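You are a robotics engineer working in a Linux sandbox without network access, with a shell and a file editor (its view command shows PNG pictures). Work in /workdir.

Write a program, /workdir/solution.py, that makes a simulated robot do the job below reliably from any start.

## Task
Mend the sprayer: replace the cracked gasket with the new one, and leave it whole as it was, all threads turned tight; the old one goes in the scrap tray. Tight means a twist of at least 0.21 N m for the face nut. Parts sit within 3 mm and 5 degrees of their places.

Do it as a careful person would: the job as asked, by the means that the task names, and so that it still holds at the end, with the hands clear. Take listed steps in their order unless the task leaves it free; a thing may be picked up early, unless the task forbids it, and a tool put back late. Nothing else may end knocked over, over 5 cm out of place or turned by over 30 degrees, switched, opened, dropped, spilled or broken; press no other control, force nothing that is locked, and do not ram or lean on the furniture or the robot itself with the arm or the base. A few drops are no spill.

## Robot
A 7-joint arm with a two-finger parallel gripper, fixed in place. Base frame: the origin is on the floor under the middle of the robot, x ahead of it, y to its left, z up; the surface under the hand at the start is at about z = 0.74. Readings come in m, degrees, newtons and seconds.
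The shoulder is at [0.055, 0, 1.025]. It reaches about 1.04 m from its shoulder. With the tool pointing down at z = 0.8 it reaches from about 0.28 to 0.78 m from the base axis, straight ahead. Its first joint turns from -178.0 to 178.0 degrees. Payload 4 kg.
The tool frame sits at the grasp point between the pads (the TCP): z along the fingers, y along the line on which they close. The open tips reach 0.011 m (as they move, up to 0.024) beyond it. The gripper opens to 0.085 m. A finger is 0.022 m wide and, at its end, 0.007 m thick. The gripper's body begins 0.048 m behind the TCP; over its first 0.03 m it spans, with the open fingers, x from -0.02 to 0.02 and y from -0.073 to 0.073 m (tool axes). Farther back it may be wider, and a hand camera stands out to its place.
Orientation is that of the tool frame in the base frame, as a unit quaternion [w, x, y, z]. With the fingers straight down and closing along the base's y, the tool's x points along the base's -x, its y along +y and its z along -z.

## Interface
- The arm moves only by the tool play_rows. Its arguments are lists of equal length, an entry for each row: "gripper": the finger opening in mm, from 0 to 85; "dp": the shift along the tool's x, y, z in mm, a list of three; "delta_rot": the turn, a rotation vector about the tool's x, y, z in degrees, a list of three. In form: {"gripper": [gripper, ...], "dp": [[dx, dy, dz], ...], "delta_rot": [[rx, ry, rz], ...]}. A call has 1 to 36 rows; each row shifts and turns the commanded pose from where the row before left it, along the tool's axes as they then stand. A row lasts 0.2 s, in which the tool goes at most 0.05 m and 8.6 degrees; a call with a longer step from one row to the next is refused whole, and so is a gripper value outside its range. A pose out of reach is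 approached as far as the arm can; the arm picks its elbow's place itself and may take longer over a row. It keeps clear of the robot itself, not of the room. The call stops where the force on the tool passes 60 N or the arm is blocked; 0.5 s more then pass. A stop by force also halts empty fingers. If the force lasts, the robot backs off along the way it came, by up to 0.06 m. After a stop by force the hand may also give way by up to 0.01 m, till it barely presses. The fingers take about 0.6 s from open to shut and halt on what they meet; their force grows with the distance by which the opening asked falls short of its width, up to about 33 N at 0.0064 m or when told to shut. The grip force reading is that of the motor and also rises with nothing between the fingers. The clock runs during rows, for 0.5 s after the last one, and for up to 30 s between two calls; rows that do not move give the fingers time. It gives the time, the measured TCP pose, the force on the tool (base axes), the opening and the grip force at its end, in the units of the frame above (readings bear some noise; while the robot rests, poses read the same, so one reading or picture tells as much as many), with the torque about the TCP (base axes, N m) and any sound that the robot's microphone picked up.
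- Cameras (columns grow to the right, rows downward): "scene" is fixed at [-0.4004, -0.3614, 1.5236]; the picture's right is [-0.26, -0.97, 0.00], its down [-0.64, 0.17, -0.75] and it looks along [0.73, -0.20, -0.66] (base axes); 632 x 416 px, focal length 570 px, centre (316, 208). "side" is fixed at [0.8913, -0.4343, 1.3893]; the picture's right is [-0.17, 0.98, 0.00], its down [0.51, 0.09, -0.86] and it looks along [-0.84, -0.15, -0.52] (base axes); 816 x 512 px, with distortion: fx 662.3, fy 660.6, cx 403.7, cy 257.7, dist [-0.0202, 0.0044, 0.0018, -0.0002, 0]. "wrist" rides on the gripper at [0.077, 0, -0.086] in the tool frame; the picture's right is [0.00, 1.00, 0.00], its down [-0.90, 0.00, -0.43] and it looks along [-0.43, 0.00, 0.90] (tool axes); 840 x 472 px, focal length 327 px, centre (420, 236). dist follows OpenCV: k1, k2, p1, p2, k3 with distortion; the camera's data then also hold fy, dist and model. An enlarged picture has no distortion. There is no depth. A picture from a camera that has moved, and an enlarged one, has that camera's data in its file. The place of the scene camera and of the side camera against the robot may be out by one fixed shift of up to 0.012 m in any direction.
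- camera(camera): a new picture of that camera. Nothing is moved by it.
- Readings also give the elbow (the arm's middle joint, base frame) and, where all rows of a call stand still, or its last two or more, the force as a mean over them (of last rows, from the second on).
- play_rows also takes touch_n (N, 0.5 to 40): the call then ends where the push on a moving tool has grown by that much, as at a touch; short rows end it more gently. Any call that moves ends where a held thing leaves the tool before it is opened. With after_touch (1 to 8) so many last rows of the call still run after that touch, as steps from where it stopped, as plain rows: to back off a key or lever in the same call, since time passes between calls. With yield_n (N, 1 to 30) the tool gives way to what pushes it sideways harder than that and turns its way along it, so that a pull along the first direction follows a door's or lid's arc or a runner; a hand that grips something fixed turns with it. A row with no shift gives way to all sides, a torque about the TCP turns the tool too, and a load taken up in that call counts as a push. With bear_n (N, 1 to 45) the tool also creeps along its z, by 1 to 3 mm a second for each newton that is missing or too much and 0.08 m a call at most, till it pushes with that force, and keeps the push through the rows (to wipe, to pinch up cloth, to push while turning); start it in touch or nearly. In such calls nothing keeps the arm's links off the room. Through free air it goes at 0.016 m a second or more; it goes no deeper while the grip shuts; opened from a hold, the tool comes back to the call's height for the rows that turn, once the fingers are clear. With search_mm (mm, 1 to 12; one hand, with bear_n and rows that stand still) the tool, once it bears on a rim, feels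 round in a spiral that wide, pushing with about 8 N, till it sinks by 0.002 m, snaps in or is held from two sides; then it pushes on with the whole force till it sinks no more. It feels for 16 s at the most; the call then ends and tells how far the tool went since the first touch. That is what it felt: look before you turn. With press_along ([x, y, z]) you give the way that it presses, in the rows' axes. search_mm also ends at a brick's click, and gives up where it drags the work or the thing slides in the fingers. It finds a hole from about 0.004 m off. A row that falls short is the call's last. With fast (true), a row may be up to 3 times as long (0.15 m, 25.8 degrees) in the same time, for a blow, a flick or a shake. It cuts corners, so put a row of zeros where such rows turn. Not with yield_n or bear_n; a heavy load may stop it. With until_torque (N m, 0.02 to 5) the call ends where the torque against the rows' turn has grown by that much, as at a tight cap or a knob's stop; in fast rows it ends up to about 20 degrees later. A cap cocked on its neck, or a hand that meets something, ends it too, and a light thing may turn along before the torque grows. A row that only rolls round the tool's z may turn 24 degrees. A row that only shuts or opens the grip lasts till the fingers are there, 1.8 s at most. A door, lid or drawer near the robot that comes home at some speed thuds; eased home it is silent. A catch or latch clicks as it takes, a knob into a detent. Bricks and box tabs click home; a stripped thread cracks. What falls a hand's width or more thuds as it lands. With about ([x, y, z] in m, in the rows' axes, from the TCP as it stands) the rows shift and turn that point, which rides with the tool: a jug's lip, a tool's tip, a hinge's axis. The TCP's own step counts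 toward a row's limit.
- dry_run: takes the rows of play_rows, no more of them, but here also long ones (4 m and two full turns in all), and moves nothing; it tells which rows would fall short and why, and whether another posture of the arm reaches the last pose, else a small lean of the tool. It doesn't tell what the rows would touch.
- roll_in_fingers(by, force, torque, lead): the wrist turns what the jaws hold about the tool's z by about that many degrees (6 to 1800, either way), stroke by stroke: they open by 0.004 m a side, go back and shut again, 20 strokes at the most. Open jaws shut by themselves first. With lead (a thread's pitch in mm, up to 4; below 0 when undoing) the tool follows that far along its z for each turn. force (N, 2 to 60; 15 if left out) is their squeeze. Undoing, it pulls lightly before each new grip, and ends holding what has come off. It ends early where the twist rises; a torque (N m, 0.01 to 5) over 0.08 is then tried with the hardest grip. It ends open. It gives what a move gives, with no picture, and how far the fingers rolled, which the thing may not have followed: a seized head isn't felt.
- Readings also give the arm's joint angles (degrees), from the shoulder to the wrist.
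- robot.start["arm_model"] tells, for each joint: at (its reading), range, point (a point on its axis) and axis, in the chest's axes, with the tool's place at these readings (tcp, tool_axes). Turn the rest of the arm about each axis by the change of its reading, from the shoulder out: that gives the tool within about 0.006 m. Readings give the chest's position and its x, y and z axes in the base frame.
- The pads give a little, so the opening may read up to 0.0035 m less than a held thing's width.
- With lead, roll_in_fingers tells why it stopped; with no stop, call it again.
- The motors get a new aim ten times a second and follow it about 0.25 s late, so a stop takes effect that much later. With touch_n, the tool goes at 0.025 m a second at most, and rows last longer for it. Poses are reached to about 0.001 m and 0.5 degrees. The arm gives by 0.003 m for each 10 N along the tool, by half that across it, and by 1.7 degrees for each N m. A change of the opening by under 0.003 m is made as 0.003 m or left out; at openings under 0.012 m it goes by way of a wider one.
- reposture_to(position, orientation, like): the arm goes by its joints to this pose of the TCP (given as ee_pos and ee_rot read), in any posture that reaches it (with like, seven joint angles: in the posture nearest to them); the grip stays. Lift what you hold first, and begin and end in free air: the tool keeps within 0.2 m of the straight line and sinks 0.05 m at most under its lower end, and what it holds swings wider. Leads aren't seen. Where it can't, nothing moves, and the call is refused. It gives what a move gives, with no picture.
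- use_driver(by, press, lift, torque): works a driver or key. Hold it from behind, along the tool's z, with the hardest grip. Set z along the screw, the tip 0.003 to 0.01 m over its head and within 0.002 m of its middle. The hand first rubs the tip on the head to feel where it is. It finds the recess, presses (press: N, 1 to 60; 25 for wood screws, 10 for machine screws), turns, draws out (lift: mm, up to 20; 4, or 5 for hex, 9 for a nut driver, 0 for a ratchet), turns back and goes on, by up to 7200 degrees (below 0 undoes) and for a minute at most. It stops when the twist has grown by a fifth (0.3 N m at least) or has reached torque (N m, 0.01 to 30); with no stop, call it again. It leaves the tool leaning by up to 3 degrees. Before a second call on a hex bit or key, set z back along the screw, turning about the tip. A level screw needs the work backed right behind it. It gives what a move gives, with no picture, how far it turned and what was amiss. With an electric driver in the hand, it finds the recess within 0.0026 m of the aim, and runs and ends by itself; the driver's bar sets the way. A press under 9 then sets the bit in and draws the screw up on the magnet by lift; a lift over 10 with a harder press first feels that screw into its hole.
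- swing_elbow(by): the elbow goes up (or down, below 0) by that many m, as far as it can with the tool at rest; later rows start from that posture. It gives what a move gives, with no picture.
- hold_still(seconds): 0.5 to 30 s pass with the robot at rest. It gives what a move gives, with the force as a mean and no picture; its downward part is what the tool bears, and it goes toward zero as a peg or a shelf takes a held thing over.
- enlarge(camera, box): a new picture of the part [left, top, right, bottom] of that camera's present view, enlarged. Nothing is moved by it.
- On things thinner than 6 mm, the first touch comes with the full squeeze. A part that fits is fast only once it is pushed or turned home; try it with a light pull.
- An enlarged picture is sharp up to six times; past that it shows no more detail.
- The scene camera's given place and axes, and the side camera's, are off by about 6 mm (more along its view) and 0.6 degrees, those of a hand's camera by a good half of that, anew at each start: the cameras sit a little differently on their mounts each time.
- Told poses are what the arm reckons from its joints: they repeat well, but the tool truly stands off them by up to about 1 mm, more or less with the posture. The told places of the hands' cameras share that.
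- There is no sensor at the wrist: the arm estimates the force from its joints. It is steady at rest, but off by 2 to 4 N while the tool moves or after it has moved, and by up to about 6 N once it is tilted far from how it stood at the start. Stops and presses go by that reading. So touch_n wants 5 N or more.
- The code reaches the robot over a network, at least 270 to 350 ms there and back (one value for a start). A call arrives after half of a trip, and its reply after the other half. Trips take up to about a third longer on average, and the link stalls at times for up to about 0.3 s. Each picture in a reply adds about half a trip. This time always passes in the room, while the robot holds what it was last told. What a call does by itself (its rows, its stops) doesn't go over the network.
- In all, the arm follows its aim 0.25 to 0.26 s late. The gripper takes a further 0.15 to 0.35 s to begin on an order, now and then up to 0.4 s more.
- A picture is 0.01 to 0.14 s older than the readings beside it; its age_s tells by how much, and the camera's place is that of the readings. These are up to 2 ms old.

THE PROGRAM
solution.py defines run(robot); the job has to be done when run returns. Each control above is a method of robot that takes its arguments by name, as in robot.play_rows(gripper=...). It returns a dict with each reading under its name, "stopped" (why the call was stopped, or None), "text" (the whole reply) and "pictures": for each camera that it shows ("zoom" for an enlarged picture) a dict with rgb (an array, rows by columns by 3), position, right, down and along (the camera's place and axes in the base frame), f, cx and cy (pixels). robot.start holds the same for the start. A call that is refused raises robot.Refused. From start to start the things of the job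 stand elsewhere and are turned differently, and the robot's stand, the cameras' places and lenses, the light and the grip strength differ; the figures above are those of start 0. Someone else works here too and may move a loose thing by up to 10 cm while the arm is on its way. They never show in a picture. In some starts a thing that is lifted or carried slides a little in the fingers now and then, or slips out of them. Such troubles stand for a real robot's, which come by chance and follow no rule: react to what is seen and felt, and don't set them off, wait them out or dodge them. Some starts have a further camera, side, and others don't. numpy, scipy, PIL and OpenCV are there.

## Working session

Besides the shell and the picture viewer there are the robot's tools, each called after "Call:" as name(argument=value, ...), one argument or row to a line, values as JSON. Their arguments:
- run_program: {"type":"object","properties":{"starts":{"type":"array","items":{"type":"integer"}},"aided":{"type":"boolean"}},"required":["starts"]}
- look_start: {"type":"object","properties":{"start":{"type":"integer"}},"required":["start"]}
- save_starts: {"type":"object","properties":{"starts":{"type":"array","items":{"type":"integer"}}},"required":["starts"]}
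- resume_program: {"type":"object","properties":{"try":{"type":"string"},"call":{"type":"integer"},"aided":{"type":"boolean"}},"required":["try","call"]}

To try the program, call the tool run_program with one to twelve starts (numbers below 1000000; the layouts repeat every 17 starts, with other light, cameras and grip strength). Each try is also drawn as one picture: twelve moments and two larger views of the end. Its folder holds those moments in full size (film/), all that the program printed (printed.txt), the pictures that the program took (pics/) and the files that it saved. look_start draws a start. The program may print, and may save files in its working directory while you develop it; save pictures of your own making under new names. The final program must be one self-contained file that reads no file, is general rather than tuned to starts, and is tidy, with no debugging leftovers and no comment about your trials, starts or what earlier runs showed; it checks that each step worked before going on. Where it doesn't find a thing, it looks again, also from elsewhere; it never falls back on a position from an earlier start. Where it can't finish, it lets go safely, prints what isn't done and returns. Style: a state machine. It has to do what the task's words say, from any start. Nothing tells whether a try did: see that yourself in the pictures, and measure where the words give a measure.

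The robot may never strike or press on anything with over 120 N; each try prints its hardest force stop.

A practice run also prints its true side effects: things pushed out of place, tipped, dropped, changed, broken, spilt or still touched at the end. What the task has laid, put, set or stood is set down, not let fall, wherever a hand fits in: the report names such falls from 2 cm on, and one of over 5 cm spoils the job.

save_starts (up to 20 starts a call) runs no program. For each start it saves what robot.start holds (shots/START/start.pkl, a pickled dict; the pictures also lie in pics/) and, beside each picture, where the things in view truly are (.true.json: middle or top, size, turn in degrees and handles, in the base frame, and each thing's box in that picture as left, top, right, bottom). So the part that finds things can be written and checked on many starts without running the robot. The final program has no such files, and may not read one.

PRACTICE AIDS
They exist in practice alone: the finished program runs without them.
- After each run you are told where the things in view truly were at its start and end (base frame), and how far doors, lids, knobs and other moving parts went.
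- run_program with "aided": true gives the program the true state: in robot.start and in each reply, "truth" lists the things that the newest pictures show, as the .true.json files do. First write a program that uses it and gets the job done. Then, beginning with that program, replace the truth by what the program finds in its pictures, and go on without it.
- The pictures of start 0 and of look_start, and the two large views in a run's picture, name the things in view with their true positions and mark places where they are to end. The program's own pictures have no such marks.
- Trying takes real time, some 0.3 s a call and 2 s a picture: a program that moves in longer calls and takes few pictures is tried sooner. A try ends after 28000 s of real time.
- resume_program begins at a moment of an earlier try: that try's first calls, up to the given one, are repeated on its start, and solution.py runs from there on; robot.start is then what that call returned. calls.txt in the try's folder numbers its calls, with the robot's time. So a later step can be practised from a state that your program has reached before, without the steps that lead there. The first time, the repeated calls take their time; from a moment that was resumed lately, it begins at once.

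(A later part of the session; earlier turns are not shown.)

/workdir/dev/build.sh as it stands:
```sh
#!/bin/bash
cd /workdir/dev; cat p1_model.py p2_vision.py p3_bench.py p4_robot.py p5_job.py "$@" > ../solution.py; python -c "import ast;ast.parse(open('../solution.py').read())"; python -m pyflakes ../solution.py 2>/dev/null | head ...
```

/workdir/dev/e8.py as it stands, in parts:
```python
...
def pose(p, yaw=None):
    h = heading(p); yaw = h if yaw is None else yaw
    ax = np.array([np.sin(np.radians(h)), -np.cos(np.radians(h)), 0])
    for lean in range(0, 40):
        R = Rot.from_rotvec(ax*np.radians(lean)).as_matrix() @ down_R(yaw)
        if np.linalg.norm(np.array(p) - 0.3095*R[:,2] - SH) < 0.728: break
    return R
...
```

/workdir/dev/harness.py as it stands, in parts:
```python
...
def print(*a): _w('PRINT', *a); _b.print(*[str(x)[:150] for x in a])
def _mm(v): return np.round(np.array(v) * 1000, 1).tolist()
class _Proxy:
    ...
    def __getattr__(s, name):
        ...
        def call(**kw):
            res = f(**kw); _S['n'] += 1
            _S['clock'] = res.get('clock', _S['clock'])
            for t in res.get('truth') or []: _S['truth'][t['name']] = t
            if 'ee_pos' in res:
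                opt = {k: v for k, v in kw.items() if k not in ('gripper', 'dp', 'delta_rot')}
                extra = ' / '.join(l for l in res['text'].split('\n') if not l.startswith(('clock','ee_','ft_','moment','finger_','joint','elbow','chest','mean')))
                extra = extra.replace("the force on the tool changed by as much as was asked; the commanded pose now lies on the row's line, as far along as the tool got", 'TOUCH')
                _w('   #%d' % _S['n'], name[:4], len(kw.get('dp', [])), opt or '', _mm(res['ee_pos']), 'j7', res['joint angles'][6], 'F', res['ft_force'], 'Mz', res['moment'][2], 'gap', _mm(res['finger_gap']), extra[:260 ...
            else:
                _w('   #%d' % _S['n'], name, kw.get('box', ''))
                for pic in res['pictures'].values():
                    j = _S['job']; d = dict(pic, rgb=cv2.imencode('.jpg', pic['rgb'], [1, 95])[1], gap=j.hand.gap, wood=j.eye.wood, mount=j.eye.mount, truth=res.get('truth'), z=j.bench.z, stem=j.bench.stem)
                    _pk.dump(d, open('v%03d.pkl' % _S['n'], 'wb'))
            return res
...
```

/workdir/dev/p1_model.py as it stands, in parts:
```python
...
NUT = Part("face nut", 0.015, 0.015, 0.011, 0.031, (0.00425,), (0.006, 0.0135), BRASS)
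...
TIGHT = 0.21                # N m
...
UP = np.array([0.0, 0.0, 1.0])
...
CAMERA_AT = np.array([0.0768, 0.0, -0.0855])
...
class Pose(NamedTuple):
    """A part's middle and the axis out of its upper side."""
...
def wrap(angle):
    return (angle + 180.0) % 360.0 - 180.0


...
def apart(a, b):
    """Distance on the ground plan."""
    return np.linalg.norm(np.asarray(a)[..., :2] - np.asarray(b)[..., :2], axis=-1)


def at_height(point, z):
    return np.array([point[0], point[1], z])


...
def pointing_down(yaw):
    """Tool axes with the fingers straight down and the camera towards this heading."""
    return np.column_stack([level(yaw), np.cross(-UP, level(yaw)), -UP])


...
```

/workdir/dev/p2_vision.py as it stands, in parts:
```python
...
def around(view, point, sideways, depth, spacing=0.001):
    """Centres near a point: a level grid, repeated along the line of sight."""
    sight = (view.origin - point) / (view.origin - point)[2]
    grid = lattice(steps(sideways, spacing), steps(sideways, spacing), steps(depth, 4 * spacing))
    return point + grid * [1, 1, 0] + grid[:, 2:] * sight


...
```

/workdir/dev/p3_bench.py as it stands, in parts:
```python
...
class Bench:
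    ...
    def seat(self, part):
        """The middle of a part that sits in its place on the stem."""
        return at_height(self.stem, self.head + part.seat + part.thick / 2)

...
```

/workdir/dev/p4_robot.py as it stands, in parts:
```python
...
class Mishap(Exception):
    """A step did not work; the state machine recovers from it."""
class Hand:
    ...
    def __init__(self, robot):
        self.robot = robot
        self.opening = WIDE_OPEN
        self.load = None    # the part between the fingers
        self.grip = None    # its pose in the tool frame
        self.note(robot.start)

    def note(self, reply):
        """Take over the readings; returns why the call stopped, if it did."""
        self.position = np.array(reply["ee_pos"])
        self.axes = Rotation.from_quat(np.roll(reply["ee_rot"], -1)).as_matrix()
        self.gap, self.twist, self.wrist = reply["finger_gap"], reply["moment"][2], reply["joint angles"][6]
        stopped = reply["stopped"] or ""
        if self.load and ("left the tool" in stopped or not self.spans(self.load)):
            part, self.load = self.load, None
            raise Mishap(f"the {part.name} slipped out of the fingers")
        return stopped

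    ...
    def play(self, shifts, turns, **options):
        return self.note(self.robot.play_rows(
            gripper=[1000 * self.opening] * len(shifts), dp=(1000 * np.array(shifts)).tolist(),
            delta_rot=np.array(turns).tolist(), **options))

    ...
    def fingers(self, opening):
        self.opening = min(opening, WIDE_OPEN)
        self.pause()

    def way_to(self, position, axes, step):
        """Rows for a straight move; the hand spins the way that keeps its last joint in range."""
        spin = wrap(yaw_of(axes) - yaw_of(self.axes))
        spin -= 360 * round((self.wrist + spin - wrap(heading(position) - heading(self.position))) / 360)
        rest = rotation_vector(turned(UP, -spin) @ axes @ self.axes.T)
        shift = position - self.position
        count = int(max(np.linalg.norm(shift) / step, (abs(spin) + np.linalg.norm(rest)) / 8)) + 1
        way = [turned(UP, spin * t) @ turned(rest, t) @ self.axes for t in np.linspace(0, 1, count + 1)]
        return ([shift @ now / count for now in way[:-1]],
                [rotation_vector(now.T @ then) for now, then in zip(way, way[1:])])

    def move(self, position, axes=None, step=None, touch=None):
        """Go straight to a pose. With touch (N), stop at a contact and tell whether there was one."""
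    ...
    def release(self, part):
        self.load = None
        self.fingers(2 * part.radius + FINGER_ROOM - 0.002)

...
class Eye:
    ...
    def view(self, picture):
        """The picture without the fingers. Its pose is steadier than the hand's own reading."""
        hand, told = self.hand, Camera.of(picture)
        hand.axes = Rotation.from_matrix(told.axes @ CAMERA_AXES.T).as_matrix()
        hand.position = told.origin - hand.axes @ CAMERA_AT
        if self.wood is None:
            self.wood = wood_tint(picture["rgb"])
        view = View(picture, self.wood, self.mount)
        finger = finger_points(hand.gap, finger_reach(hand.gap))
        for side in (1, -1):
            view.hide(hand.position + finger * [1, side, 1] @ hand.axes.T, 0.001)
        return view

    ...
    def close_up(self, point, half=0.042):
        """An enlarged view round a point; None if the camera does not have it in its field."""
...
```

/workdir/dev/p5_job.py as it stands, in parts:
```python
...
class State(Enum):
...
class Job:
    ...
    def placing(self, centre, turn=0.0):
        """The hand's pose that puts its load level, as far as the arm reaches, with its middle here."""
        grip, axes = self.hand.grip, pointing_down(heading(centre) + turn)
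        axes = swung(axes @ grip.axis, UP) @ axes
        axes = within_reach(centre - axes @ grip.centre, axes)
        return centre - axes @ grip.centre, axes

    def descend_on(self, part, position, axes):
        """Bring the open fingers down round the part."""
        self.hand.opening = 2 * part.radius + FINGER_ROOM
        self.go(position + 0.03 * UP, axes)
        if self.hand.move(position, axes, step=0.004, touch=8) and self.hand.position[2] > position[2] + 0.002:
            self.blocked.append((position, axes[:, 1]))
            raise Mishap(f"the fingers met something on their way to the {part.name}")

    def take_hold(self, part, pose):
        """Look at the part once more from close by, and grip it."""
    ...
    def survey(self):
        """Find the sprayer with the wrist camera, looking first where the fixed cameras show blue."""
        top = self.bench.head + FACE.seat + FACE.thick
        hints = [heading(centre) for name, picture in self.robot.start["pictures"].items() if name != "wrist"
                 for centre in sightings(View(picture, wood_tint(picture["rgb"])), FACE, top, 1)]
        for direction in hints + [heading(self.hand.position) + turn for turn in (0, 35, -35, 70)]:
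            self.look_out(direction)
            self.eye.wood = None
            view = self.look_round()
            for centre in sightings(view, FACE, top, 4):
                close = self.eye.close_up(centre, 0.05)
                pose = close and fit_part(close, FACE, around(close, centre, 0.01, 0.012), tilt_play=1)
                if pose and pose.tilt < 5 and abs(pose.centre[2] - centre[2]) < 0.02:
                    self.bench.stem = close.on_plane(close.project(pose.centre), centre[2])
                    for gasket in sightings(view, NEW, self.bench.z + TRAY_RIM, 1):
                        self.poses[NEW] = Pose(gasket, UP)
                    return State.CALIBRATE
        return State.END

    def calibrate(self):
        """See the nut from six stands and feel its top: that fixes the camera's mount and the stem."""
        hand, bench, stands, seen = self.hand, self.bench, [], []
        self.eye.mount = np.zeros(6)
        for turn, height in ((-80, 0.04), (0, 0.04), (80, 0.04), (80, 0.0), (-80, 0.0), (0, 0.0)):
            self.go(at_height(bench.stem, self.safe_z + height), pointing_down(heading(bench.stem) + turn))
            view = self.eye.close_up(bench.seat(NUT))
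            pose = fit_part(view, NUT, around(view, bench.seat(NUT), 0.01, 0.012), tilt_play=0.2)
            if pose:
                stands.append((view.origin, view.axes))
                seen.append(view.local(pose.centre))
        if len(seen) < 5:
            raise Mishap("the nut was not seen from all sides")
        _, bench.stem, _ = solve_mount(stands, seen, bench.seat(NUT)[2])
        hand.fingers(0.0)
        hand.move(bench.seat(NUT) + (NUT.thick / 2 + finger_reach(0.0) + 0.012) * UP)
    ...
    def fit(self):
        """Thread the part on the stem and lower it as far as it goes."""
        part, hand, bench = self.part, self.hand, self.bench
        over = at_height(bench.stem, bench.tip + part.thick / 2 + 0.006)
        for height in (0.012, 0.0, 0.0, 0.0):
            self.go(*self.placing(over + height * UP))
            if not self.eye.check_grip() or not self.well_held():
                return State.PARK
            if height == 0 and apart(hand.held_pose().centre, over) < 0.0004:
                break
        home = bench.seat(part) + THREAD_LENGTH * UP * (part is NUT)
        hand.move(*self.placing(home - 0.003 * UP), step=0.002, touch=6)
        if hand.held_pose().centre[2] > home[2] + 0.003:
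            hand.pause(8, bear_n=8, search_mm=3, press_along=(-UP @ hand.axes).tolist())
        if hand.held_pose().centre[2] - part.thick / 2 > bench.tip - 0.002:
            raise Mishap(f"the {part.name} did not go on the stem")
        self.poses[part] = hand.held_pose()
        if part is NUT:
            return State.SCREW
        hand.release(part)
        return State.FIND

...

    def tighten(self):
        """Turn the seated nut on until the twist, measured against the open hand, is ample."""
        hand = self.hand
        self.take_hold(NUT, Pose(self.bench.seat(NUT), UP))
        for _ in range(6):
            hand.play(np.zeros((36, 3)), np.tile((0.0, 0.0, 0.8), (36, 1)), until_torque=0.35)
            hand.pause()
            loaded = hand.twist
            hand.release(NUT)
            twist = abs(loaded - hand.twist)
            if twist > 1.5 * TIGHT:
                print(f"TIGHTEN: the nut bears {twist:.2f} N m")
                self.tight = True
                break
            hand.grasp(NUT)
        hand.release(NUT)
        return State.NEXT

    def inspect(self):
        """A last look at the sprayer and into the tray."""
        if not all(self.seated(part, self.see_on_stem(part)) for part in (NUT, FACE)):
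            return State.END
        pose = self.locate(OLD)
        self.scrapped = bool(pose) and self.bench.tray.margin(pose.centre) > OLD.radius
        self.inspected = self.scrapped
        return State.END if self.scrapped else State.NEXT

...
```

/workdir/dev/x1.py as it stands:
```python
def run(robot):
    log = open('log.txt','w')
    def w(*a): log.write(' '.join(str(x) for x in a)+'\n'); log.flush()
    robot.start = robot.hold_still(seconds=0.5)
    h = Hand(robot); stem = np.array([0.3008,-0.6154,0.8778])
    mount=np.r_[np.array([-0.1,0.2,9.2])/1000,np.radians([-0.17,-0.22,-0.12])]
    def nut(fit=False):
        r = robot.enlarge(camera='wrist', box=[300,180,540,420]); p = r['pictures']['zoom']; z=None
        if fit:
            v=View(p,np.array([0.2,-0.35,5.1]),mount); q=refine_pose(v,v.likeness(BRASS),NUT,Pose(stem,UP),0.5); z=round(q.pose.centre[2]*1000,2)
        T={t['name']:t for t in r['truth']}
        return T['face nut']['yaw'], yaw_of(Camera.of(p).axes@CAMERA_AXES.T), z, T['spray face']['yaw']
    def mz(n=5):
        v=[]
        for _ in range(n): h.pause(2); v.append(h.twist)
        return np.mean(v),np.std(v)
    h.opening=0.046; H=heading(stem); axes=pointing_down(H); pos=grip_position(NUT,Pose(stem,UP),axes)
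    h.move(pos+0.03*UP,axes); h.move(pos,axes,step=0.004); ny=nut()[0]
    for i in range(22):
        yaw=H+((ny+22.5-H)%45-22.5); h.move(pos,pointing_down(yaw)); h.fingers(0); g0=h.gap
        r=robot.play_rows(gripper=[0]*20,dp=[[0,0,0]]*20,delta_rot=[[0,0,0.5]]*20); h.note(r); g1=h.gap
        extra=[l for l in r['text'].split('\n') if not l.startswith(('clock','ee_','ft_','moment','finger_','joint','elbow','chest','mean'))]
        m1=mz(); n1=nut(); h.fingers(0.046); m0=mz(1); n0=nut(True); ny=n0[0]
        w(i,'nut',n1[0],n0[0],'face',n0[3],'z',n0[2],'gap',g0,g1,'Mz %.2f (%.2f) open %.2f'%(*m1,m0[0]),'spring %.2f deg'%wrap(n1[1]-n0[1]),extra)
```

Call:
resume_program(
  try="010_start0",
  call=194,
  aided=true,
)

```text
start 0: the program ran to its end; ended at 1129 s after 268 calls; force stops 0; side effects: none; picture: runs/013_start0/film.png
truly, at the start (base frame, m): new gasket middle [0.174, -0.493, 0.76], turned -171.0 degrees; flow disc middle [0.3, -0.615, 0.852], turned -180.0 degrees; spray face middle [0.3, -0.615, 0.864], turned -180.0 degrees; face nut middle [0.3, -0.615, 0.878], turned -180.0 degrees; cracked gasket middle [0.3, -0.615, 0.844], turned -180.0 degrees; scrap top [0.08, -0.679, 0.744], turned 171.0 degrees
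truly, at the end (base frame, m): new gasket middle [0.3, -0.614, 0.844], turned -162.0 degrees; flow disc middle [0.3, -0.616, 0.852], turned -179.0 degrees; spray face middle [0.3, -0.616, 0.864], turned -179.0 degrees; face nut middle [0.3, -0.615, 0.878], turned -169.0 degrees; cracked gasket middle [0.079, -0.682, 0.748], turned 161.0 degrees; scrap top [0.08, -0.68, 0.744], turned 171.0 degrees; gasket peg middle [0.175, -0.493, 0.753], turned -171.0 degrees; scrap tray middle [0.08, -0.68, 0.752], turned 171.0 degrees; leaflet middle [0.249, -0.9, 0.873], turned 179.0 degrees
```

Call:
resume_program(
  try="010_start0",
  call=25,
  aided=true,
)

```text
start 0: the program ran to its end; ended at 458 s after 268 calls; force stops 0; side effects: none; picture: runs/014_start0/film.png
truly, at the start (base frame, m): new gasket middle [0.174, -0.493, 0.76], turned -171.0 degrees; flow disc middle [0.3, -0.615, 0.852], turned -180.0 degrees; spray face middle [0.3, -0.615, 0.864], turned -180.0 degrees; face nut middle [0.3, -0.615, 0.878], turned -180.0 degrees; cracked gasket middle [0.3, -0.615, 0.844], turned -180.0 degrees; scrap top [0.08, -0.679, 0.744], turned 171.0 degrees
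truly, at the end (base frame, m): new gasket middle [0.174, -0.493, 0.76], turned -171.0 degrees; flow disc middle [0.3, -0.615, 0.852], turned 160.0 degrees; spray face middle [0.3, -0.615, 0.864], turned 160.0 degrees; face nut middle [0.3, -0.615, 0.878], turned 137.0 degrees; cracked gasket middle [0.3, -0.615, 0.844], turned 171.0 degrees; scrap top [0.08, -0.679, 0.744], turned 171.0 degrees; gasket peg middle [0.174, -0.493, 0.753], turned -171.0 degrees; scrap tray middle [0.08, -0.679, 0.752], turned 171.0 degrees; leaflet middle [0.249, -0.9, 0.873], turned 179.0 degrees
```

```bash
cd /workdir/runs; cat 013*/log.txt | cut -c1-250; echo; cat 014*/log.txt | cut -c1-200
```

```text
0 nut -171.0 -171.0 face -179.0 z 878.11 gap 0.03 0.0295 Mz 0.15 (0.10) open 0.08 spring 0.02 deg []
1 nut -171.0 -171.0 face -179.0 z 878.01 gap 0.03 0.0295 Mz 0.01 (0.10) open 0.16 spring -0.15 deg []
2 nut -171.0 -171.0 face -179.0 z 877.99 gap 0.03 0.0295 Mz -0.00 (0.07) open -0.02 spring -0.01 deg []
3 nut -171.0 -171.0 face -179.0 z 877.94 gap 0.03 0.0295 Mz 0.10 (0.07) open 0.08 spring -0.11 deg []
4 nut -171.0 -171.0 face -179.0 z 878.19 gap 0.03 0.0295 Mz 0.09 (0.05) open 0.04 spring 0.06 deg []
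5 nut -171.0 -171.0 face -179.0 z 878.07 gap 0.03 0.0295 Mz 0.04 (0.12) open 0.10 spring -0.01 deg []
6 nut -171.0 -171.0 face -179.0 z 877.87 gap 0.03 0.0295 Mz 0.15 (0.12) open 0.05 spring 0.02 deg []
7 nut -171.0 -171.0 face -179.0 z 877.79 gap 0.03 0.0295 Mz 0.06 (0.05) open 0.11 spring -0.01 deg []
8 nut -170.0 -170.0 face -179.0 z 877.9 gap 0.03 0.0295 Mz 0.03 (0.07) open 0.13 spring 0.12 deg []
9 nut -170.0 -170.0 face -179.0 z 878.02 gap 0.03 0.0295 Mz 0.09 (0.08) open 0.09 spring -0.50 deg []
10 nut -170.0 -170.0 face -179.0 z 878.07 gap 0.03 0.0295 Mz 0.03 (0.05) open 0.03 spring -0.00 deg []
11 nut -170.0 -170.0 face -179.0 z 877.83 gap 0.03 0.0295 Mz 0.17 (0.06) open 0.19 spring -0.16 deg []
12 nut -170.0 -170.0 face -179.0 z 877.91 gap 0.03 0.0295 Mz 0.14 (0.01) open 0.03 spring 0.01 deg []
13 nut -170.0 -170.0 face -179.0 z 878.2 gap 0.03 0.0295 Mz 0.05 (0.08) open 0.05 spring -0.51 deg []
14 nut -170.0 -170.0 face -179.0 z 877.95 gap 0.03 0.0295 Mz 0.20 (0.11) open 0.08 spring -0.47 deg []
15 nut -170.0 -170.0 face -179.0 z 878.06 gap 0.03 0.0295 Mz 0.01 (0.07) open 0.04 spring -0.00 deg []
16 nut -170.0 -170.0 face -179.0 z 878.06 gap 0.03 0.0295 Mz 0.11 (0.06) open 0.07 spring -0.01 deg []
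17 nut -169.0 -169.0 face -179.0 z 878.08 gap 0.03 0.0295 Mz 0.02 (0.07) open 0.07 spring 0.01 deg []
18 nut -169.0 -169.0 face -179.0 z 878.03 gap 0.03 0.0295 Mz 0.08 (0.10) open 0.03 spring 0.00 deg []
19 nut -169.0 -169.0 face -179.0 z 878.07 gap 0.03 0.0295 Mz 0.02 (0.11) open 0.25 spring -0.00 deg []
20 nut -169.0 -169.0 face -179.0 z 878.15 gap 0.03 0.0295 Mz 0.15 (0.08) open 0.17 spring 0.02 deg []
21 nut -169.0 -169.0 face -179.0 z 878.13 gap 0.03 0.0295 Mz -0.07 (0.13) open 0.19 spring -0.21 deg []

0 nut 170.0 170.0 face 178.0 z 877.92 gap 0.03 0.03 Mz 0.21 (0.01) open 0.15 spring -0.02 deg []
1 nut 161.0 161.0 face 177.0 z 877.69 gap 0.03 0.03 Mz 0.10 (0.01) open 0.02 spring 0.00 deg []
2 nut 155.0 155.0 face 175.0 z 877.63 gap 0.03 0.03 Mz 0.28 (0.01) open 0.30 spring -0.01 deg []
3 nut 154.0 154.0 face 174.0 z 877.73 gap 0.03 0.0295 Mz 0.06 (0.03) open 0.01 spring 0.01 deg []
4 nut 153.0 153.0 face 173.0 z 877.79 gap 0.03 0.0295 Mz 0.15 (0.02) open 0.16 spring 0.01 deg []
5 nut 151.0 151.0 face 172.0 z 877.68 gap 0.03 0.0295 Mz 0.19 (0.03) open 0.02 spring -0.07 deg []
6 nut 150.0 150.0 face 171.0 z 877.74 gap 0.03 0.0295 Mz 0.23 (0.04) open 0.28 spring 0.02 deg []
7 nut 149.0 149.0 face 170.0 z 877.76 gap 0.03 0.0295 Mz 0.13 (0.04) open 0.08 spring -0.01 deg []
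8 nut 147.0 147.0 face 169.0 z 877.81 gap 0.03 0.0295 Mz 0.09 (0.04) open 0.08 spring 0.01 deg []
9 nut 146.0 146.0 face 168.0 z 877.34 gap 0.03 0.0295 Mz 0.03 (0.03) open 0.14 spring 0.30 deg []
10 nut 145.0 146.0 face 167.0 z 877.83 gap 0.03 0.0295 Mz 0.15 (0.03) open 0.15 spring 0.09 deg []
11 nut 144.0 144.0 face 166.0 z 877.77 gap 0.03 0.0295 Mz 0.16 (0.03) open -0.01 spring -0.00 deg []
12 nut 143.0 143.0 face 166.0 z 877.68 gap 0.03 0.0295 Mz 0.16 (0.02) open 0.07 spring 0.00 deg []
13 nut 143.0 143.0 face 165.0 z 877.74 gap 0.03 0.0295 Mz 0.08 (0.04) open 0.06 spring 0.00 deg []
14 nut 142.0 142.0 face 164.0 z 877.58 gap 0.03 0.0295 Mz 0.22 (0.02) open 0.22 spring 0.01 deg []
15 nut 141.0 141.0 face 164.0 z 877.75 gap 0.03 0.0295 Mz 0.26 (0.06) open 0.20 spring -0.11 deg []
16 nut 140.0 140.0 face 163.0 z 877.72 gap 0.03 0.0295 Mz -0.03 (0.06) open -0.06 spring 0.02 deg []
17 nut 139.0 139.0 face 162.0 z 877.85 gap 0.03 0.0295 Mz 0.29 (0.09) open 0.15 spring 0.03 deg []
18 nut 139.0 139.0 face 162.0 z 877.64 gap 0.03 0.0295 Mz 0.22 (0.02) open 0.15 spring 0.01 deg []
19 nut 138.0 138.0 face 161.0 z 877.55 gap 0.03 0.0295 Mz 0.35 (0.03) open 0.21 spring 0.02 deg []
20 nut 137.0 137.0 face 161.0 z 877.59 gap 0.03 0.0295 Mz 0.17 (0.03) open 0.12 spring 0.01 deg []
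21 nut 137.0 137.0 face 160.0 z 877.78 gap 0.03 0.0295 Mz 0.08 (0.04) open 0.16 spring -0.13 deg []
```

```bash
cd /workdir/dev && sed -i 's/((ny+22.5-H)%45-22.5)/((ny-H)%45-22.5)/; s/range(22)/range(26)/' x1.py && ./build.sh x1.py
```

```text
1232 ../solution.py
```

Call:
resume_program(
  try="010_start0",
  call=194,
  aided=true,
)

```text
start 0: the program ran to its end; ended at 1202 s after 316 calls; force stops 0; side effects: none; picture: runs/015_start0/film.png
truly, at the start (base frame, m): new gasket middle [0.174, -0.493, 0.76], turned -171.0 degrees; flow disc middle [0.3, -0.615, 0.852], turned -180.0 degrees; spray face middle [0.3, -0.615, 0.864], turned -180.0 degrees; face nut middle [0.3, -0.615, 0.878], turned -180.0 degrees; cracked gasket middle [0.3, -0.615, 0.844], turned -180.0 degrees; scrap top [0.08, -0.679, 0.744], turned 171.0 degrees
truly, at the end (base frame, m): new gasket middle [0.3, -0.614, 0.844], turned -167.0 degrees; flow disc middle [0.3, -0.616, 0.852], turned 170.0 degrees; spray face middle [0.3, -0.616, 0.864], turned 171.0 degrees; face nut middle [0.3, -0.615, 0.878], turned 169.0 degrees; cracked gasket middle [0.079, -0.682, 0.748], turned 161.0 degrees; scrap top [0.08, -0.68, 0.744], turned 171.0 degrees; gasket peg middle [0.175, -0.493, 0.753], turned -171.0 degrees; scrap tray middle [0.08, -0.68, 0.752], turned 171.0 degrees; leaflet middle [0.249, -0.9, 0.873], turned 179.0 degrees
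```

Call:
resume_program(
  try="010_start0",
  call=25,
  aided=true,
)

```text
start 0: the program ran to its end; ended at 529 s after 316 calls; force stops 0; side effects: none; picture: runs/016_start0/film.png
truly, at the start (base frame, m): new gasket middle [0.174, -0.493, 0.76], turned -171.0 degrees; flow disc middle [0.3, -0.615, 0.852], turned -180.0 degrees; spray face middle [0.3, -0.615, 0.864], turned -180.0 degrees; face nut middle [0.3, -0.615, 0.878], turned -180.0 degrees; cracked gasket middle [0.3, -0.615, 0.844], turned -180.0 degrees; scrap top [0.08, -0.679, 0.744], turned 171.0 degrees
truly, at the end (base frame, m): new gasket middle [0.174, -0.493, 0.76], turned -171.0 degrees; flow disc middle [0.3, -0.615, 0.852], turned 150.0 degrees; spray face middle [0.3, -0.615, 0.864], turned 149.0 degrees; face nut middle [0.3, -0.615, 0.878], turned 90.0 degrees; cracked gasket middle [0.3, -0.615, 0.844], turned 166.0 degrees; scrap top [0.08, -0.679, 0.744], turned 171.0 degrees; gasket peg middle [0.174, -0.493, 0.753], turned -171.0 degrees; scrap tray middle [0.08, -0.679, 0.752], turned 171.0 degrees; leaflet middle [0.249, -0.9, 0.873], turned 179.0 degrees
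```

```bash
cd /workdir/runs; cat 015*/log.txt | cut -c1-250; echo; cat 016*/log.txt | cut -c1-200
```

```text
0 nut -173.0 -173.0 face -180.0 z 878.0 gap 0.0276 0.0288 Mz 0.40 (0.06) open 0.03 spring 0.50 deg []
1 nut -174.0 -174.0 face 180.0 z 878.0 gap 0.0276 0.0293 Mz 0.44 (0.03) open 0.12 spring 0.21 deg []
2 nut -175.0 -175.0 face 179.0 z 877.94 gap 0.0276 0.0293 Mz 0.42 (0.06) open 0.06 spring 0.50 deg []
3 nut -176.0 -176.0 face 179.0 z 877.75 gap 0.0276 0.0288 Mz 0.53 (0.10) open 0.19 spring 0.52 deg []
4 nut -177.0 -177.0 face 178.0 z 877.79 gap 0.0276 0.0288 Mz 0.41 (0.09) open 0.24 spring 0.51 deg []
5 nut -178.0 -178.0 face 178.0 z 878.0 gap 0.0276 0.0288 Mz 0.55 (0.08) open 0.18 spring 0.71 deg []
6 nut -179.0 -179.0 face 177.0 z 878.05 gap 0.0276 0.0288 Mz 0.44 (0.03) open 0.16 spring 0.50 deg []
7 nut -180.0 -180.0 face 177.0 z 878.13 gap 0.0276 0.0293 Mz 0.47 (0.12) open 0.18 spring 0.54 deg []
8 nut 180.0 180.0 face 176.0 z 877.77 gap 0.0276 0.0293 Mz 0.34 (0.06) open 0.20 spring 0.56 deg []
9 nut 179.0 179.0 face 176.0 z 878.01 gap 0.0276 0.0288 Mz 0.44 (0.04) open 0.08 spring 0.51 deg []
10 nut 178.0 178.0 face 176.0 z 878.04 gap 0.0276 0.0288 Mz 0.49 (0.05) open 0.05 spring 0.51 deg []
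11 nut 177.0 177.0 face 175.0 z 877.78 gap 0.0276 0.0288 Mz 0.30 (0.10) open -0.13 spring 0.51 deg []
12 nut 177.0 177.0 face 175.0 z 877.96 gap 0.0276 0.0293 Mz 0.38 (0.10) open 0.19 spring 0.47 deg []
13 nut 176.0 176.0 face 174.0 z 878.11 gap 0.0276 0.0288 Mz 0.30 (0.11) open 0.06 spring 0.49 deg []
14 nut 175.0 175.0 face 174.0 z 878.05 gap 0.0276 0.0288 Mz 0.33 (0.07) open -0.04 spring 0.52 deg []
15 nut 174.0 174.0 face 174.0 z 878.16 gap 0.0276 0.0293 Mz 0.27 (0.02) open -0.08 spring 0.50 deg []
16 nut 174.0 174.0 face 173.0 z 878.09 gap 0.0276 0.0293 Mz 0.41 (0.09) open 0.15 spring 0.52 deg []
17 nut 173.0 173.0 face 173.0 z 877.95 gap 0.0276 0.0288 Mz 0.38 (0.11) open 0.11 spring 0.54 deg []
18 nut 172.0 172.0 face 173.0 z 878.11 gap 0.0276 0.0288 Mz 0.50 (0.11) open 0.18 spring 0.50 deg []
19 nut 172.0 172.0 face 172.0 z 878.16 gap 0.0276 0.0293 Mz 0.44 (0.09) open 0.03 spring 0.30 deg []
20 nut 171.0 171.0 face 172.0 z 877.84 gap 0.0276 0.0288 Mz 0.54 (0.09) open 0.20 spring 0.53 deg []
21 nut 171.0 171.0 face 172.0 z 878.05 gap 0.0276 0.0293 Mz 0.55 (0.06) open 0.15 spring 0.49 deg []
22 nut 170.0 170.0 face 172.0 z 878.02 gap 0.0276 0.0288 Mz 0.32 (0.12) open 0.09 spring 0.50 deg []
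23 nut 170.0 170.0 face 171.0 z 877.85 gap 0.0276 0.0293 Mz 0.35 (0.10) open 0.06 spring 0.48 deg []
24 nut 169.0 169.0 face 171.0 z 878.1 gap 0.0276 0.0288 Mz 0.46 (0.13) open 0.05 spring 0.51 deg []
25 nut 169.0 169.0 face 171.0 z 877.97 gap 0.0276 0.0293 Mz 0.40 (0.08) open 0.02 spring 0.07 deg []

0 nut 170.0 170.0 face 179.0 z 877.75 gap 0.0276 0.0276 Mz 0.25 (0.00) open 0.19 spring 0.00 deg []
1 nut 160.0 160.0 face 177.0 z 877.73 gap 0.0276 0.0276 Mz 0.24 (0.02) open 0.12 spring 0.01 deg []
2 nut 151.0 151.0 face 175.0 z 877.64 gap 0.0276 0.0276 Mz 0.25 (0.03) open 0.21 spring 0.01 deg []
3 nut 141.0 141.0 face 173.0 z 877.61 gap 0.0276 0.0276 Mz 0.41 (0.03) open 0.31 spring 0.00 deg []
4 nut 132.0 132.0 face 170.0 z 877.5 gap 0.0276 0.0281 Mz 0.32 (0.03) open 0.15 spring 0.00 deg []
5 nut 125.0 125.0 face 168.0 z 877.79 gap 0.0276 0.0281 Mz 0.31 (0.03) open 0.20 spring 0.52 deg []
6 nut 122.0 122.0 face 166.0 z 877.65 gap 0.0276 0.0288 Mz 0.23 (0.05) open 0.12 spring 0.17 deg []
7 nut 119.0 119.0 face 165.0 z 877.66 gap 0.0276 0.0288 Mz 0.28 (0.09) open 0.07 spring 0.51 deg []
8 nut 116.0 116.0 face 163.0 z 877.33 gap 0.0276 0.0288 Mz 0.31 (0.04) open 0.05 spring 0.49 deg []
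9 nut 114.0 114.0 face 162.0 z 877.5 gap 0.0276 0.0288 Mz 0.26 (0.05) open 0.13 spring 0.49 deg []
10 nut 112.0 112.0 face 161.0 z 877.74 gap 0.0276 0.0288 Mz 0.27 (0.04) open 0.14 spring 0.50 deg []
11 nut 110.0 110.0 face 159.0 z 877.55 gap 0.0276 0.0288 Mz 0.36 (0.04) open 0.05 spring 0.51 deg []
12 nut 108.0 108.0 face 158.0 z 877.66 gap 0.0276 0.0288 Mz 0.39 (0.09) open 0.09 spring 0.54 deg []
13 nut 106.0 106.0 face 157.0 z 877.58 gap 0.0276 0.0288 Mz 0.25 (0.05) open 0.00 spring 0.50 deg []
14 nut 104.0 104.0 face 156.0 z 877.57 gap 0.0276 0.0288 Mz 0.37 (0.06) open 0.19 spring 0.00 deg []
15 nut 102.0 102.0 face 156.0 z 877.44 gap 0.0276 0.0288 Mz 0.46 (0.01) open 0.12 spring 0.50 deg []
16 nut 101.0 101.0 face 155.0 z 877.62 gap 0.0276 0.0288 Mz 0.36 (0.06) open 0.16 spring 0.53 deg []
17 nut 99.0 99.0 face 154.0 z 877.45 gap 0.0276 0.0288 Mz 0.30 (0.06) open 0.01 spring 0.52 deg []
18 nut 98.0 98.0 face 153.0 z 877.42 gap 0.0276 0.0288 Mz 0.36 (0.06) open 0.22 spring 0.50 deg []
19 nut 97.0 97.0 face 153.0 z 877.59 gap 0.0276 0.0288 Mz 0.61 (0.03) open 0.25 spring 0.51 deg []
20 nut 95.0 95.0 face 152.0 z 877.54 gap 0.0276 0.0288 Mz 0.31 (0.05) open 0.02 spring 0.60 deg []
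21 nut 94.0 94.0 face 151.0 z 877.47 gap 0.0276 0.0293 Mz 0.55 (0.06) open 0.21 spring 0.52 deg []
22 nut 93.0 93.0 face 151.0 z 877.54 gap 0.0276 0.0288 Mz 0.45 (0.02) open 0.08 spring 0.51 deg []
23 nut 92.0 92.0 face 150.0 z 877.57 gap 0.0276 0.0288 Mz 0.58 (0.08) open 0.10 spring 0.52 deg []
24 nut 91.0 91.0 face 150.0 z 877.42 gap 0.0276 0.0288 Mz 0.34 (0.04) open -0.09 spring 0.60 deg []
25 nut 90.0 90.0 face 149.0 z 877.64 gap 0.0276 0.0288 Mz 0.28 (0.05) open -0.01 spring 0.50 deg []
```

```bash
cd /workdir/dev && python - <<'E'
s=open('x1.py').read()
a=s.index("    for i in range(26):")
s=s[:a]+'''    def probe():
        ny=nut()[0]
        yaw=H+((ny-H)%45-22.5); h.move(pos,pointing_down(yaw)); h.fingers(0); g0=h.gap
        r=robot.play_rows(gripper=[0]*12,dp=[[0,0,0]]*12,delta_rot=[[0,0,0.5]]*12); h.note(r); g1=h.gap
        m1=mz(8); n1=nut(); h.fingers(0.046); m0=mz(1); n0=nut(True)
        w('   probe nut',ny,n0[0],'face',n0[3],'z',n0[2],'gap',g0,g1,'Mz %.2f (%.2f) open %.2f'%(*m1,m0[0]),'spring %.2f deg'%wrap(n1[1]-n0[1]))
    w([t for t in robot.camera(camera='wrist')['truth'] if t['name']=='face nut'])
    for tq in (0.35,0.5,0.5,0.7,0.7,1.0,1.0,2.0,2.0,5.0):
        r=robot.roll_in_fingers(by=180,force=40,torque=tq); h.note(r)
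        w(tq,r['clock'],[l for l in r['text'].split('\\n') if not l.startswith(('clock','ee_','ft_','moment','finger_','joint','elbow','chest','mean'))]); h.opening=0.046
        probe()
'''
open('x2.py','w').write(s)
E
./build.sh x2.py
```

```text
1237 ../solution.py
```

Call:
resume_program(
  try="010_start0",
  call=194,
  aided=true,
)

```text
start 0: the program ran to its end; ended at 1132 s after 175 calls; force stops 0; side effects: none; picture: runs/017_start0/film.png
truly, at the start (base frame, m): new gasket middle [0.174, -0.493, 0.76], turned -171.0 degrees; flow disc middle [0.3, -0.615, 0.852], turned -180.0 degrees; spray face middle [0.3, -0.615, 0.864], turned -180.0 degrees; face nut middle [0.3, -0.615, 0.878], turned -180.0 degrees; cracked gasket middle [0.3, -0.615, 0.844], turned -180.0 degrees; scrap top [0.08, -0.679, 0.744], turned 171.0 degrees
truly, at the end (base frame, m): new gasket middle [0.3, -0.614, 0.844], turned -165.0 degrees; flow disc middle [0.3, -0.616, 0.852], turned 175.0 degrees; spray face middle [0.3, -0.616, 0.864], turned 176.0 degrees; face nut middle [0.3, -0.615, 0.878], turned 178.0 degrees; cracked gasket middle [0.079, -0.682, 0.748], turned 161.0 degrees; scrap top [0.08, -0.68, 0.744], turned 171.0 degrees; gasket peg middle [0.175, -0.493, 0.753], turned -171.0 degrees; scrap tray middle [0.08, -0.68, 0.752], turned 171.0 degrees; leaflet middle [0.249, -0.9, 0.873], turned 179.0 degrees
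```

Call:
resume_program(
  try="010_start0",
  call=25,
  aided=true,
)

```text
start 0: the program ran to its end; ended at 431 s after 175 calls; force stops 0; side effects: none; picture: runs/018_start0/film.png
truly, at the start (base frame, m): new gasket middle [0.174, -0.493, 0.76], turned -171.0 degrees; flow disc middle [0.3, -0.615, 0.852], turned -180.0 degrees; spray face middle [0.3, -0.615, 0.864], turned -180.0 degrees; face nut middle [0.3, -0.615, 0.878], turned -180.0 degrees; cracked gasket middle [0.3, -0.615, 0.844], turned -180.0 degrees; scrap top [0.08, -0.679, 0.744], turned 171.0 degrees
truly, at the end (base frame, m): new gasket middle [0.174, -0.493, 0.76], turned -171.0 degrees; flow disc middle [0.3, -0.615, 0.852], turned 163.0 degrees; spray face middle [0.3, -0.615, 0.864], turned 163.0 degrees; face nut middle [0.3, -0.615, 0.878], turned 100.0 degrees; cracked gasket middle [0.3, -0.615, 0.844], turned 172.0 degrees; scrap top [0.08, -0.679, 0.744], turned 171.0 degrees; gasket peg middle [0.174, -0.493, 0.753], turned -171.0 degrees; scrap tray middle [0.08, -0.679, 0.752], turned 171.0 degrees; leaflet middle [0.249, -0.9, 0.873], turned 179.0 degrees
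```

```bash
cd /workdir/runs; cat 017*/log.txt | cut -c1-250; echo; cat 018*/log.txt | cut -c1-250
```

```text
[{'name': 'face nut', 'centre': [0.3, -0.615, 0.878], 'size': [0.03, 0.03, 0.015], 'yaw': -171.0, 'tilt': 0, 'foot_top_z': [0.871, 0.886]}]
0.35 736.4 ['fingers rolled: 1.0', 'strokes: 2', 'stopped: the twist at the wrist rose to the torque asked for']
   probe nut -171.0 -172.0 face -179.0 z 878.0 gap 0.0276 0.0283 Mz 0.47 (0.08) open 0.19 spring 0.69 deg
0.5 772.4 ['fingers rolled: 41.0', 'strokes: 2', 'stopped: the twist at the wrist rose to the torque asked for']
   probe nut -173.0 -174.0 face 180.0 z 878.01 gap 0.0276 0.0283 Mz 0.53 (0.10) open 0.12 spring 0.63 deg
0.5 808.8 ['fingers rolled: 42.0', 'strokes: 2', 'stopped: the twist at the wrist rose to the torque asked for']
   probe nut -174.0 -175.0 face 179.0 z 878.07 gap 0.0276 0.0283 Mz 0.58 (0.08) open 0.26 spring 0.50 deg
0.7 852.0 ['fingers rolled: 180.0', 'strokes: 3']
   probe nut -175.0 -176.0 face 179.0 z 877.8 gap 0.0276 0.0283 Mz 0.34 (0.08) open -0.07 spring 0.76 deg
0.7 902.0 ['fingers rolled: 180.0', 'strokes: 4']
   probe nut -176.0 -177.0 face 178.0 z 878.05 gap 0.0276 0.0283 Mz 0.55 (0.10) open 0.16 spring 0.52 deg
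1.0 944.3 ['fingers rolled: 180.0', 'strokes: 3']
   probe nut -177.0 -178.0 face 178.0 z 877.88 gap 0.0276 0.0283 Mz 0.46 (0.11) open 0.07 spring 0.76 deg
1.0 986.6 ['fingers rolled: 180.0', 'strokes: 3']
   probe nut -179.0 -179.0 face 177.0 z 877.95 gap 0.0276 0.0283 Mz 0.42 (0.08) open 0.12 spring 0.50 deg
2.0 1028.1 ['fingers rolled: 180.0', 'strokes: 3']
   probe nut -179.0 180.0 face 177.0 z 877.78 gap 0.0276 0.0283 Mz 0.52 (0.10) open 0.23 spring 0.51 deg
2.0 1069.4 ['fingers rolled: 180.0', 'strokes: 3']
   probe nut 180.0 179.0 face 176.0 z 877.59 gap 0.0276 0.0283 Mz 0.35 (0.13) open 0.06 spring 0.53 deg
5.0 1110.8 ['fingers rolled: 180.0', 'strokes: 3']
   probe nut 179.0 178.0 face 176.0 z 878.01 gap 0.0276 0.0283 Mz 0.36 (0.12) open 0.05 spring 0.51 deg

[{'name': 'face nut', 'centre': [0.3, -0.615, 0.878], 'size': [0.03, 0.03, 0.015], 'yaw': -180.0, 'tilt': 0, 'foot_top_z': [0.871, 0.886]}]
0.35 65.8 ['fingers rolled: 27.0', 'strokes: 2', 'stopped: the twist at the wrist rose to the torque asked for']
   probe nut 141.0 136.0 face 178.0 z 877.69 gap 0.0276 0.0281 Mz 0.29 (0.04) open 0.21 spring 0.50 deg
0.5 99.7 ['fingers rolled: 1.0', 'strokes: 2', 'stopped: the twist at the wrist rose to the torque asked for']
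   probe nut 127.0 123.0 face 176.0 z 877.71 gap 0.0276 0.0281 Mz 0.34 (0.07) open 0.13 spring 0.50 deg
0.5 133.5 ['fingers rolled: 1.0', 'strokes: 2', 'stopped: the twist at the wrist rose to the torque asked for']
   probe nut 123.0 120.0 face 174.0 z 877.69 gap 0.0276 0.0283 Mz 0.35 (0.07) open 0.11 spring 0.49 deg
0.7 176.7 ['fingers rolled: 180.0', 'strokes: 3']
   probe nut 119.0 116.0 face 172.0 z 877.59 gap 0.0276 0.0283 Mz 0.29 (0.08) open 0.10 spring 0.50 deg
0.7 219.1 ['fingers rolled: 180.0', 'strokes: 3']
   probe nut 115.0 113.0 face 170.0 z 877.46 gap 0.0276 0.0283 Mz 0.44 (0.08) open 0.06 spring 0.56 deg
1.0 260.9 ['fingers rolled: 180.0', 'strokes: 3']
   probe nut 112.0 110.0 face 168.0 z 877.57 gap 0.0276 0.0283 Mz 0.35 (0.07) open 0.15 spring 0.57 deg
1.0 303.4 ['fingers rolled: 180.0', 'strokes: 3']
   probe nut 109.0 107.0 face 167.0 z 877.6 gap 0.0276 0.0283 Mz 0.42 (0.11) open 0.16 spring 0.51 deg
2.0 335.5 ['fingers rolled: 180.0', 'strokes: 2']
   probe nut 106.0 104.0 face 166.0 z 877.61 gap 0.0276 0.0283 Mz 0.46 (0.08) open 0.08 spring 0.51 deg
2.0 370.5 ['fingers rolled: 180.0', 'strokes: 2']
   probe nut 104.0 102.0 face 164.0 z 877.63 gap 0.0276 0.0283 Mz 0.48 (0.07) open 0.20 spring 0.52 deg
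5.0 405.7 ['fingers rolled: 180.0', 'strokes: 2']
   probe nut 101.0 100.0 face 163.0 z 877.6 gap 0.0276 0.0283 Mz 0.48 (0.04) open 0.17 spring 0.48 deg
```

```bash
cd /workdir/dev && grep -h "^jaws" ../runs/009_start*/printed.txt | awk '{print $(NF-1)}' | sort -n | uniq -c | tail -12 | tr '\n' ';'; python - <<'E'
s=open('p4_robot.py').read()
s=s.replace('''        self.grip = None    # its pose in the tool frame
        self.note(robot.start)
''','''        self.grip = None    # its pose in the tool frame
        self.bias = np.zeros(3)     # of the position's reading against the camera's steadier one
        self.note(robot.start)
''')
s=s.replace('''        self.position = np.array(reply["ee_pos"])
''','''        self.position = np.array(reply["ee_pos"]) - self.bias
''')
s=s.replace('''    def way_to(self''','''    def turn(self, angle):
        """Turn slowly about the fingers' axis, clockwise from above; returns the twist read then."""
        self.play(np.zeros((3, 3)), np.tile((0.0, 0.0, angle / 3), (3, 1)))
        return self.twist

    def way_to(self''')
s=s.replace('''        hand.position = told.origin - hand.axes @ CAMERA_AT
''','''        position = told.origin - hand.axes @ CAMERA_AT
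        hand.bias, hand.position = hand.bias + 0.2 * (hand.position - position), position
''')
open('p4_robot.py','w').write(s)
s=open('p5_job.py').read()
a=s.index('    def tighten(self):'); b=s.index('    def inspect(self):')
s=s[:a]+'''    def tighten(self):
        """Turn the nut on until it stays behind and wedges the fingers apart; measure the twist there.

        The reading has friction in it, so it is averaged, and set against the open hand's both ways.
        """
        hand = self.hand
        self.take_hold(NUT, Pose(self.bench.seat(NUT), UP))
        gaps = [hand.gap]
        while len(gaps) < 50 and not (len(gaps) > 16 and gaps[-2] < min(gaps) + 0.0004 < gaps[-1]):
            hand.turn(3)
            gaps.append(hand.gap)
        loaded = np.mean([hand.turn(0) for _ in range(10)])
        hand.release(NUT)
        twist = loaded - np.mean([hand.turn(angle) for angle in (-3, 3) * 4])
        print(f"TIGHTEN: the nut bears {twist:.2f} N m")
        self.tight = twist > TIGHT + 0.05
        return State.NEXT

'''+s[b:]
s=s.replace('''    def descend_on(self, part, position, axes):''','''    def settle(self, position, axes):
        """Take out what the hand stands beside this pose, by the camera's steadier reading."""
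        self.eye.close_up(self.hand.position)
        if apart(self.hand.position, position) > 0.0003:
            self.hand.move(at_height(position, self.hand.position[2]), axes)

    def descend_on(self, part, position, axes):''')
s=s.replace('''            raise Mishap(f"the fingers met something on their way to the {part.name}")
''','''            raise Mishap(f"the fingers met something on their way to the {part.name}")
        self.settle(position, axes)
''')
s=s.replace('''        hand.move(*self.placing(home - 0.003 * UP), step=0.002, touch=6)
''','''        if not hand.move(*self.placing(home + 0.009 * UP), step=0.002, touch=6):
            self.settle(*self.placing(home))
            hand.move(*self.placing(home - 0.003 * UP), step=0.002, touch=6)
''')
s=s.replace("around(close, centre, 0.01, 0.012), tilt_play=1)","around(close, centre, 0.01, 0.02), tilt_play=1)")
s=s.replace("abs(pose.centre[2] - centre[2]) < 0.02:","abs(pose.centre[2] - centre[2]) < 0.025:")
s=s.replace("around(view, bench.seat(NUT), 0.01, 0.012), tilt_play=0.2)","around(view, bench.seat(NUT), 0.014, 0.02), tilt_play=0.2)")
open('p5_job.py','w').write(s)
s=open('harness.py').read()
s=s.replace("'gap', _mm(res['finger_gap']),","'gap', _mm(res['finger_gap']), res['finger_force'],")
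open('harness.py','w').write(s)
E
./build.sh harness.py
```

```text
      1 38.9;      1 39.0;      1 39.1;      1 39.4;      1 39.5;      3 39.7;      1 39.9;      1 40.0;      1 40.2;      1 40.5;      2 42.6;      1 42.7;1283 ../solution.py
```

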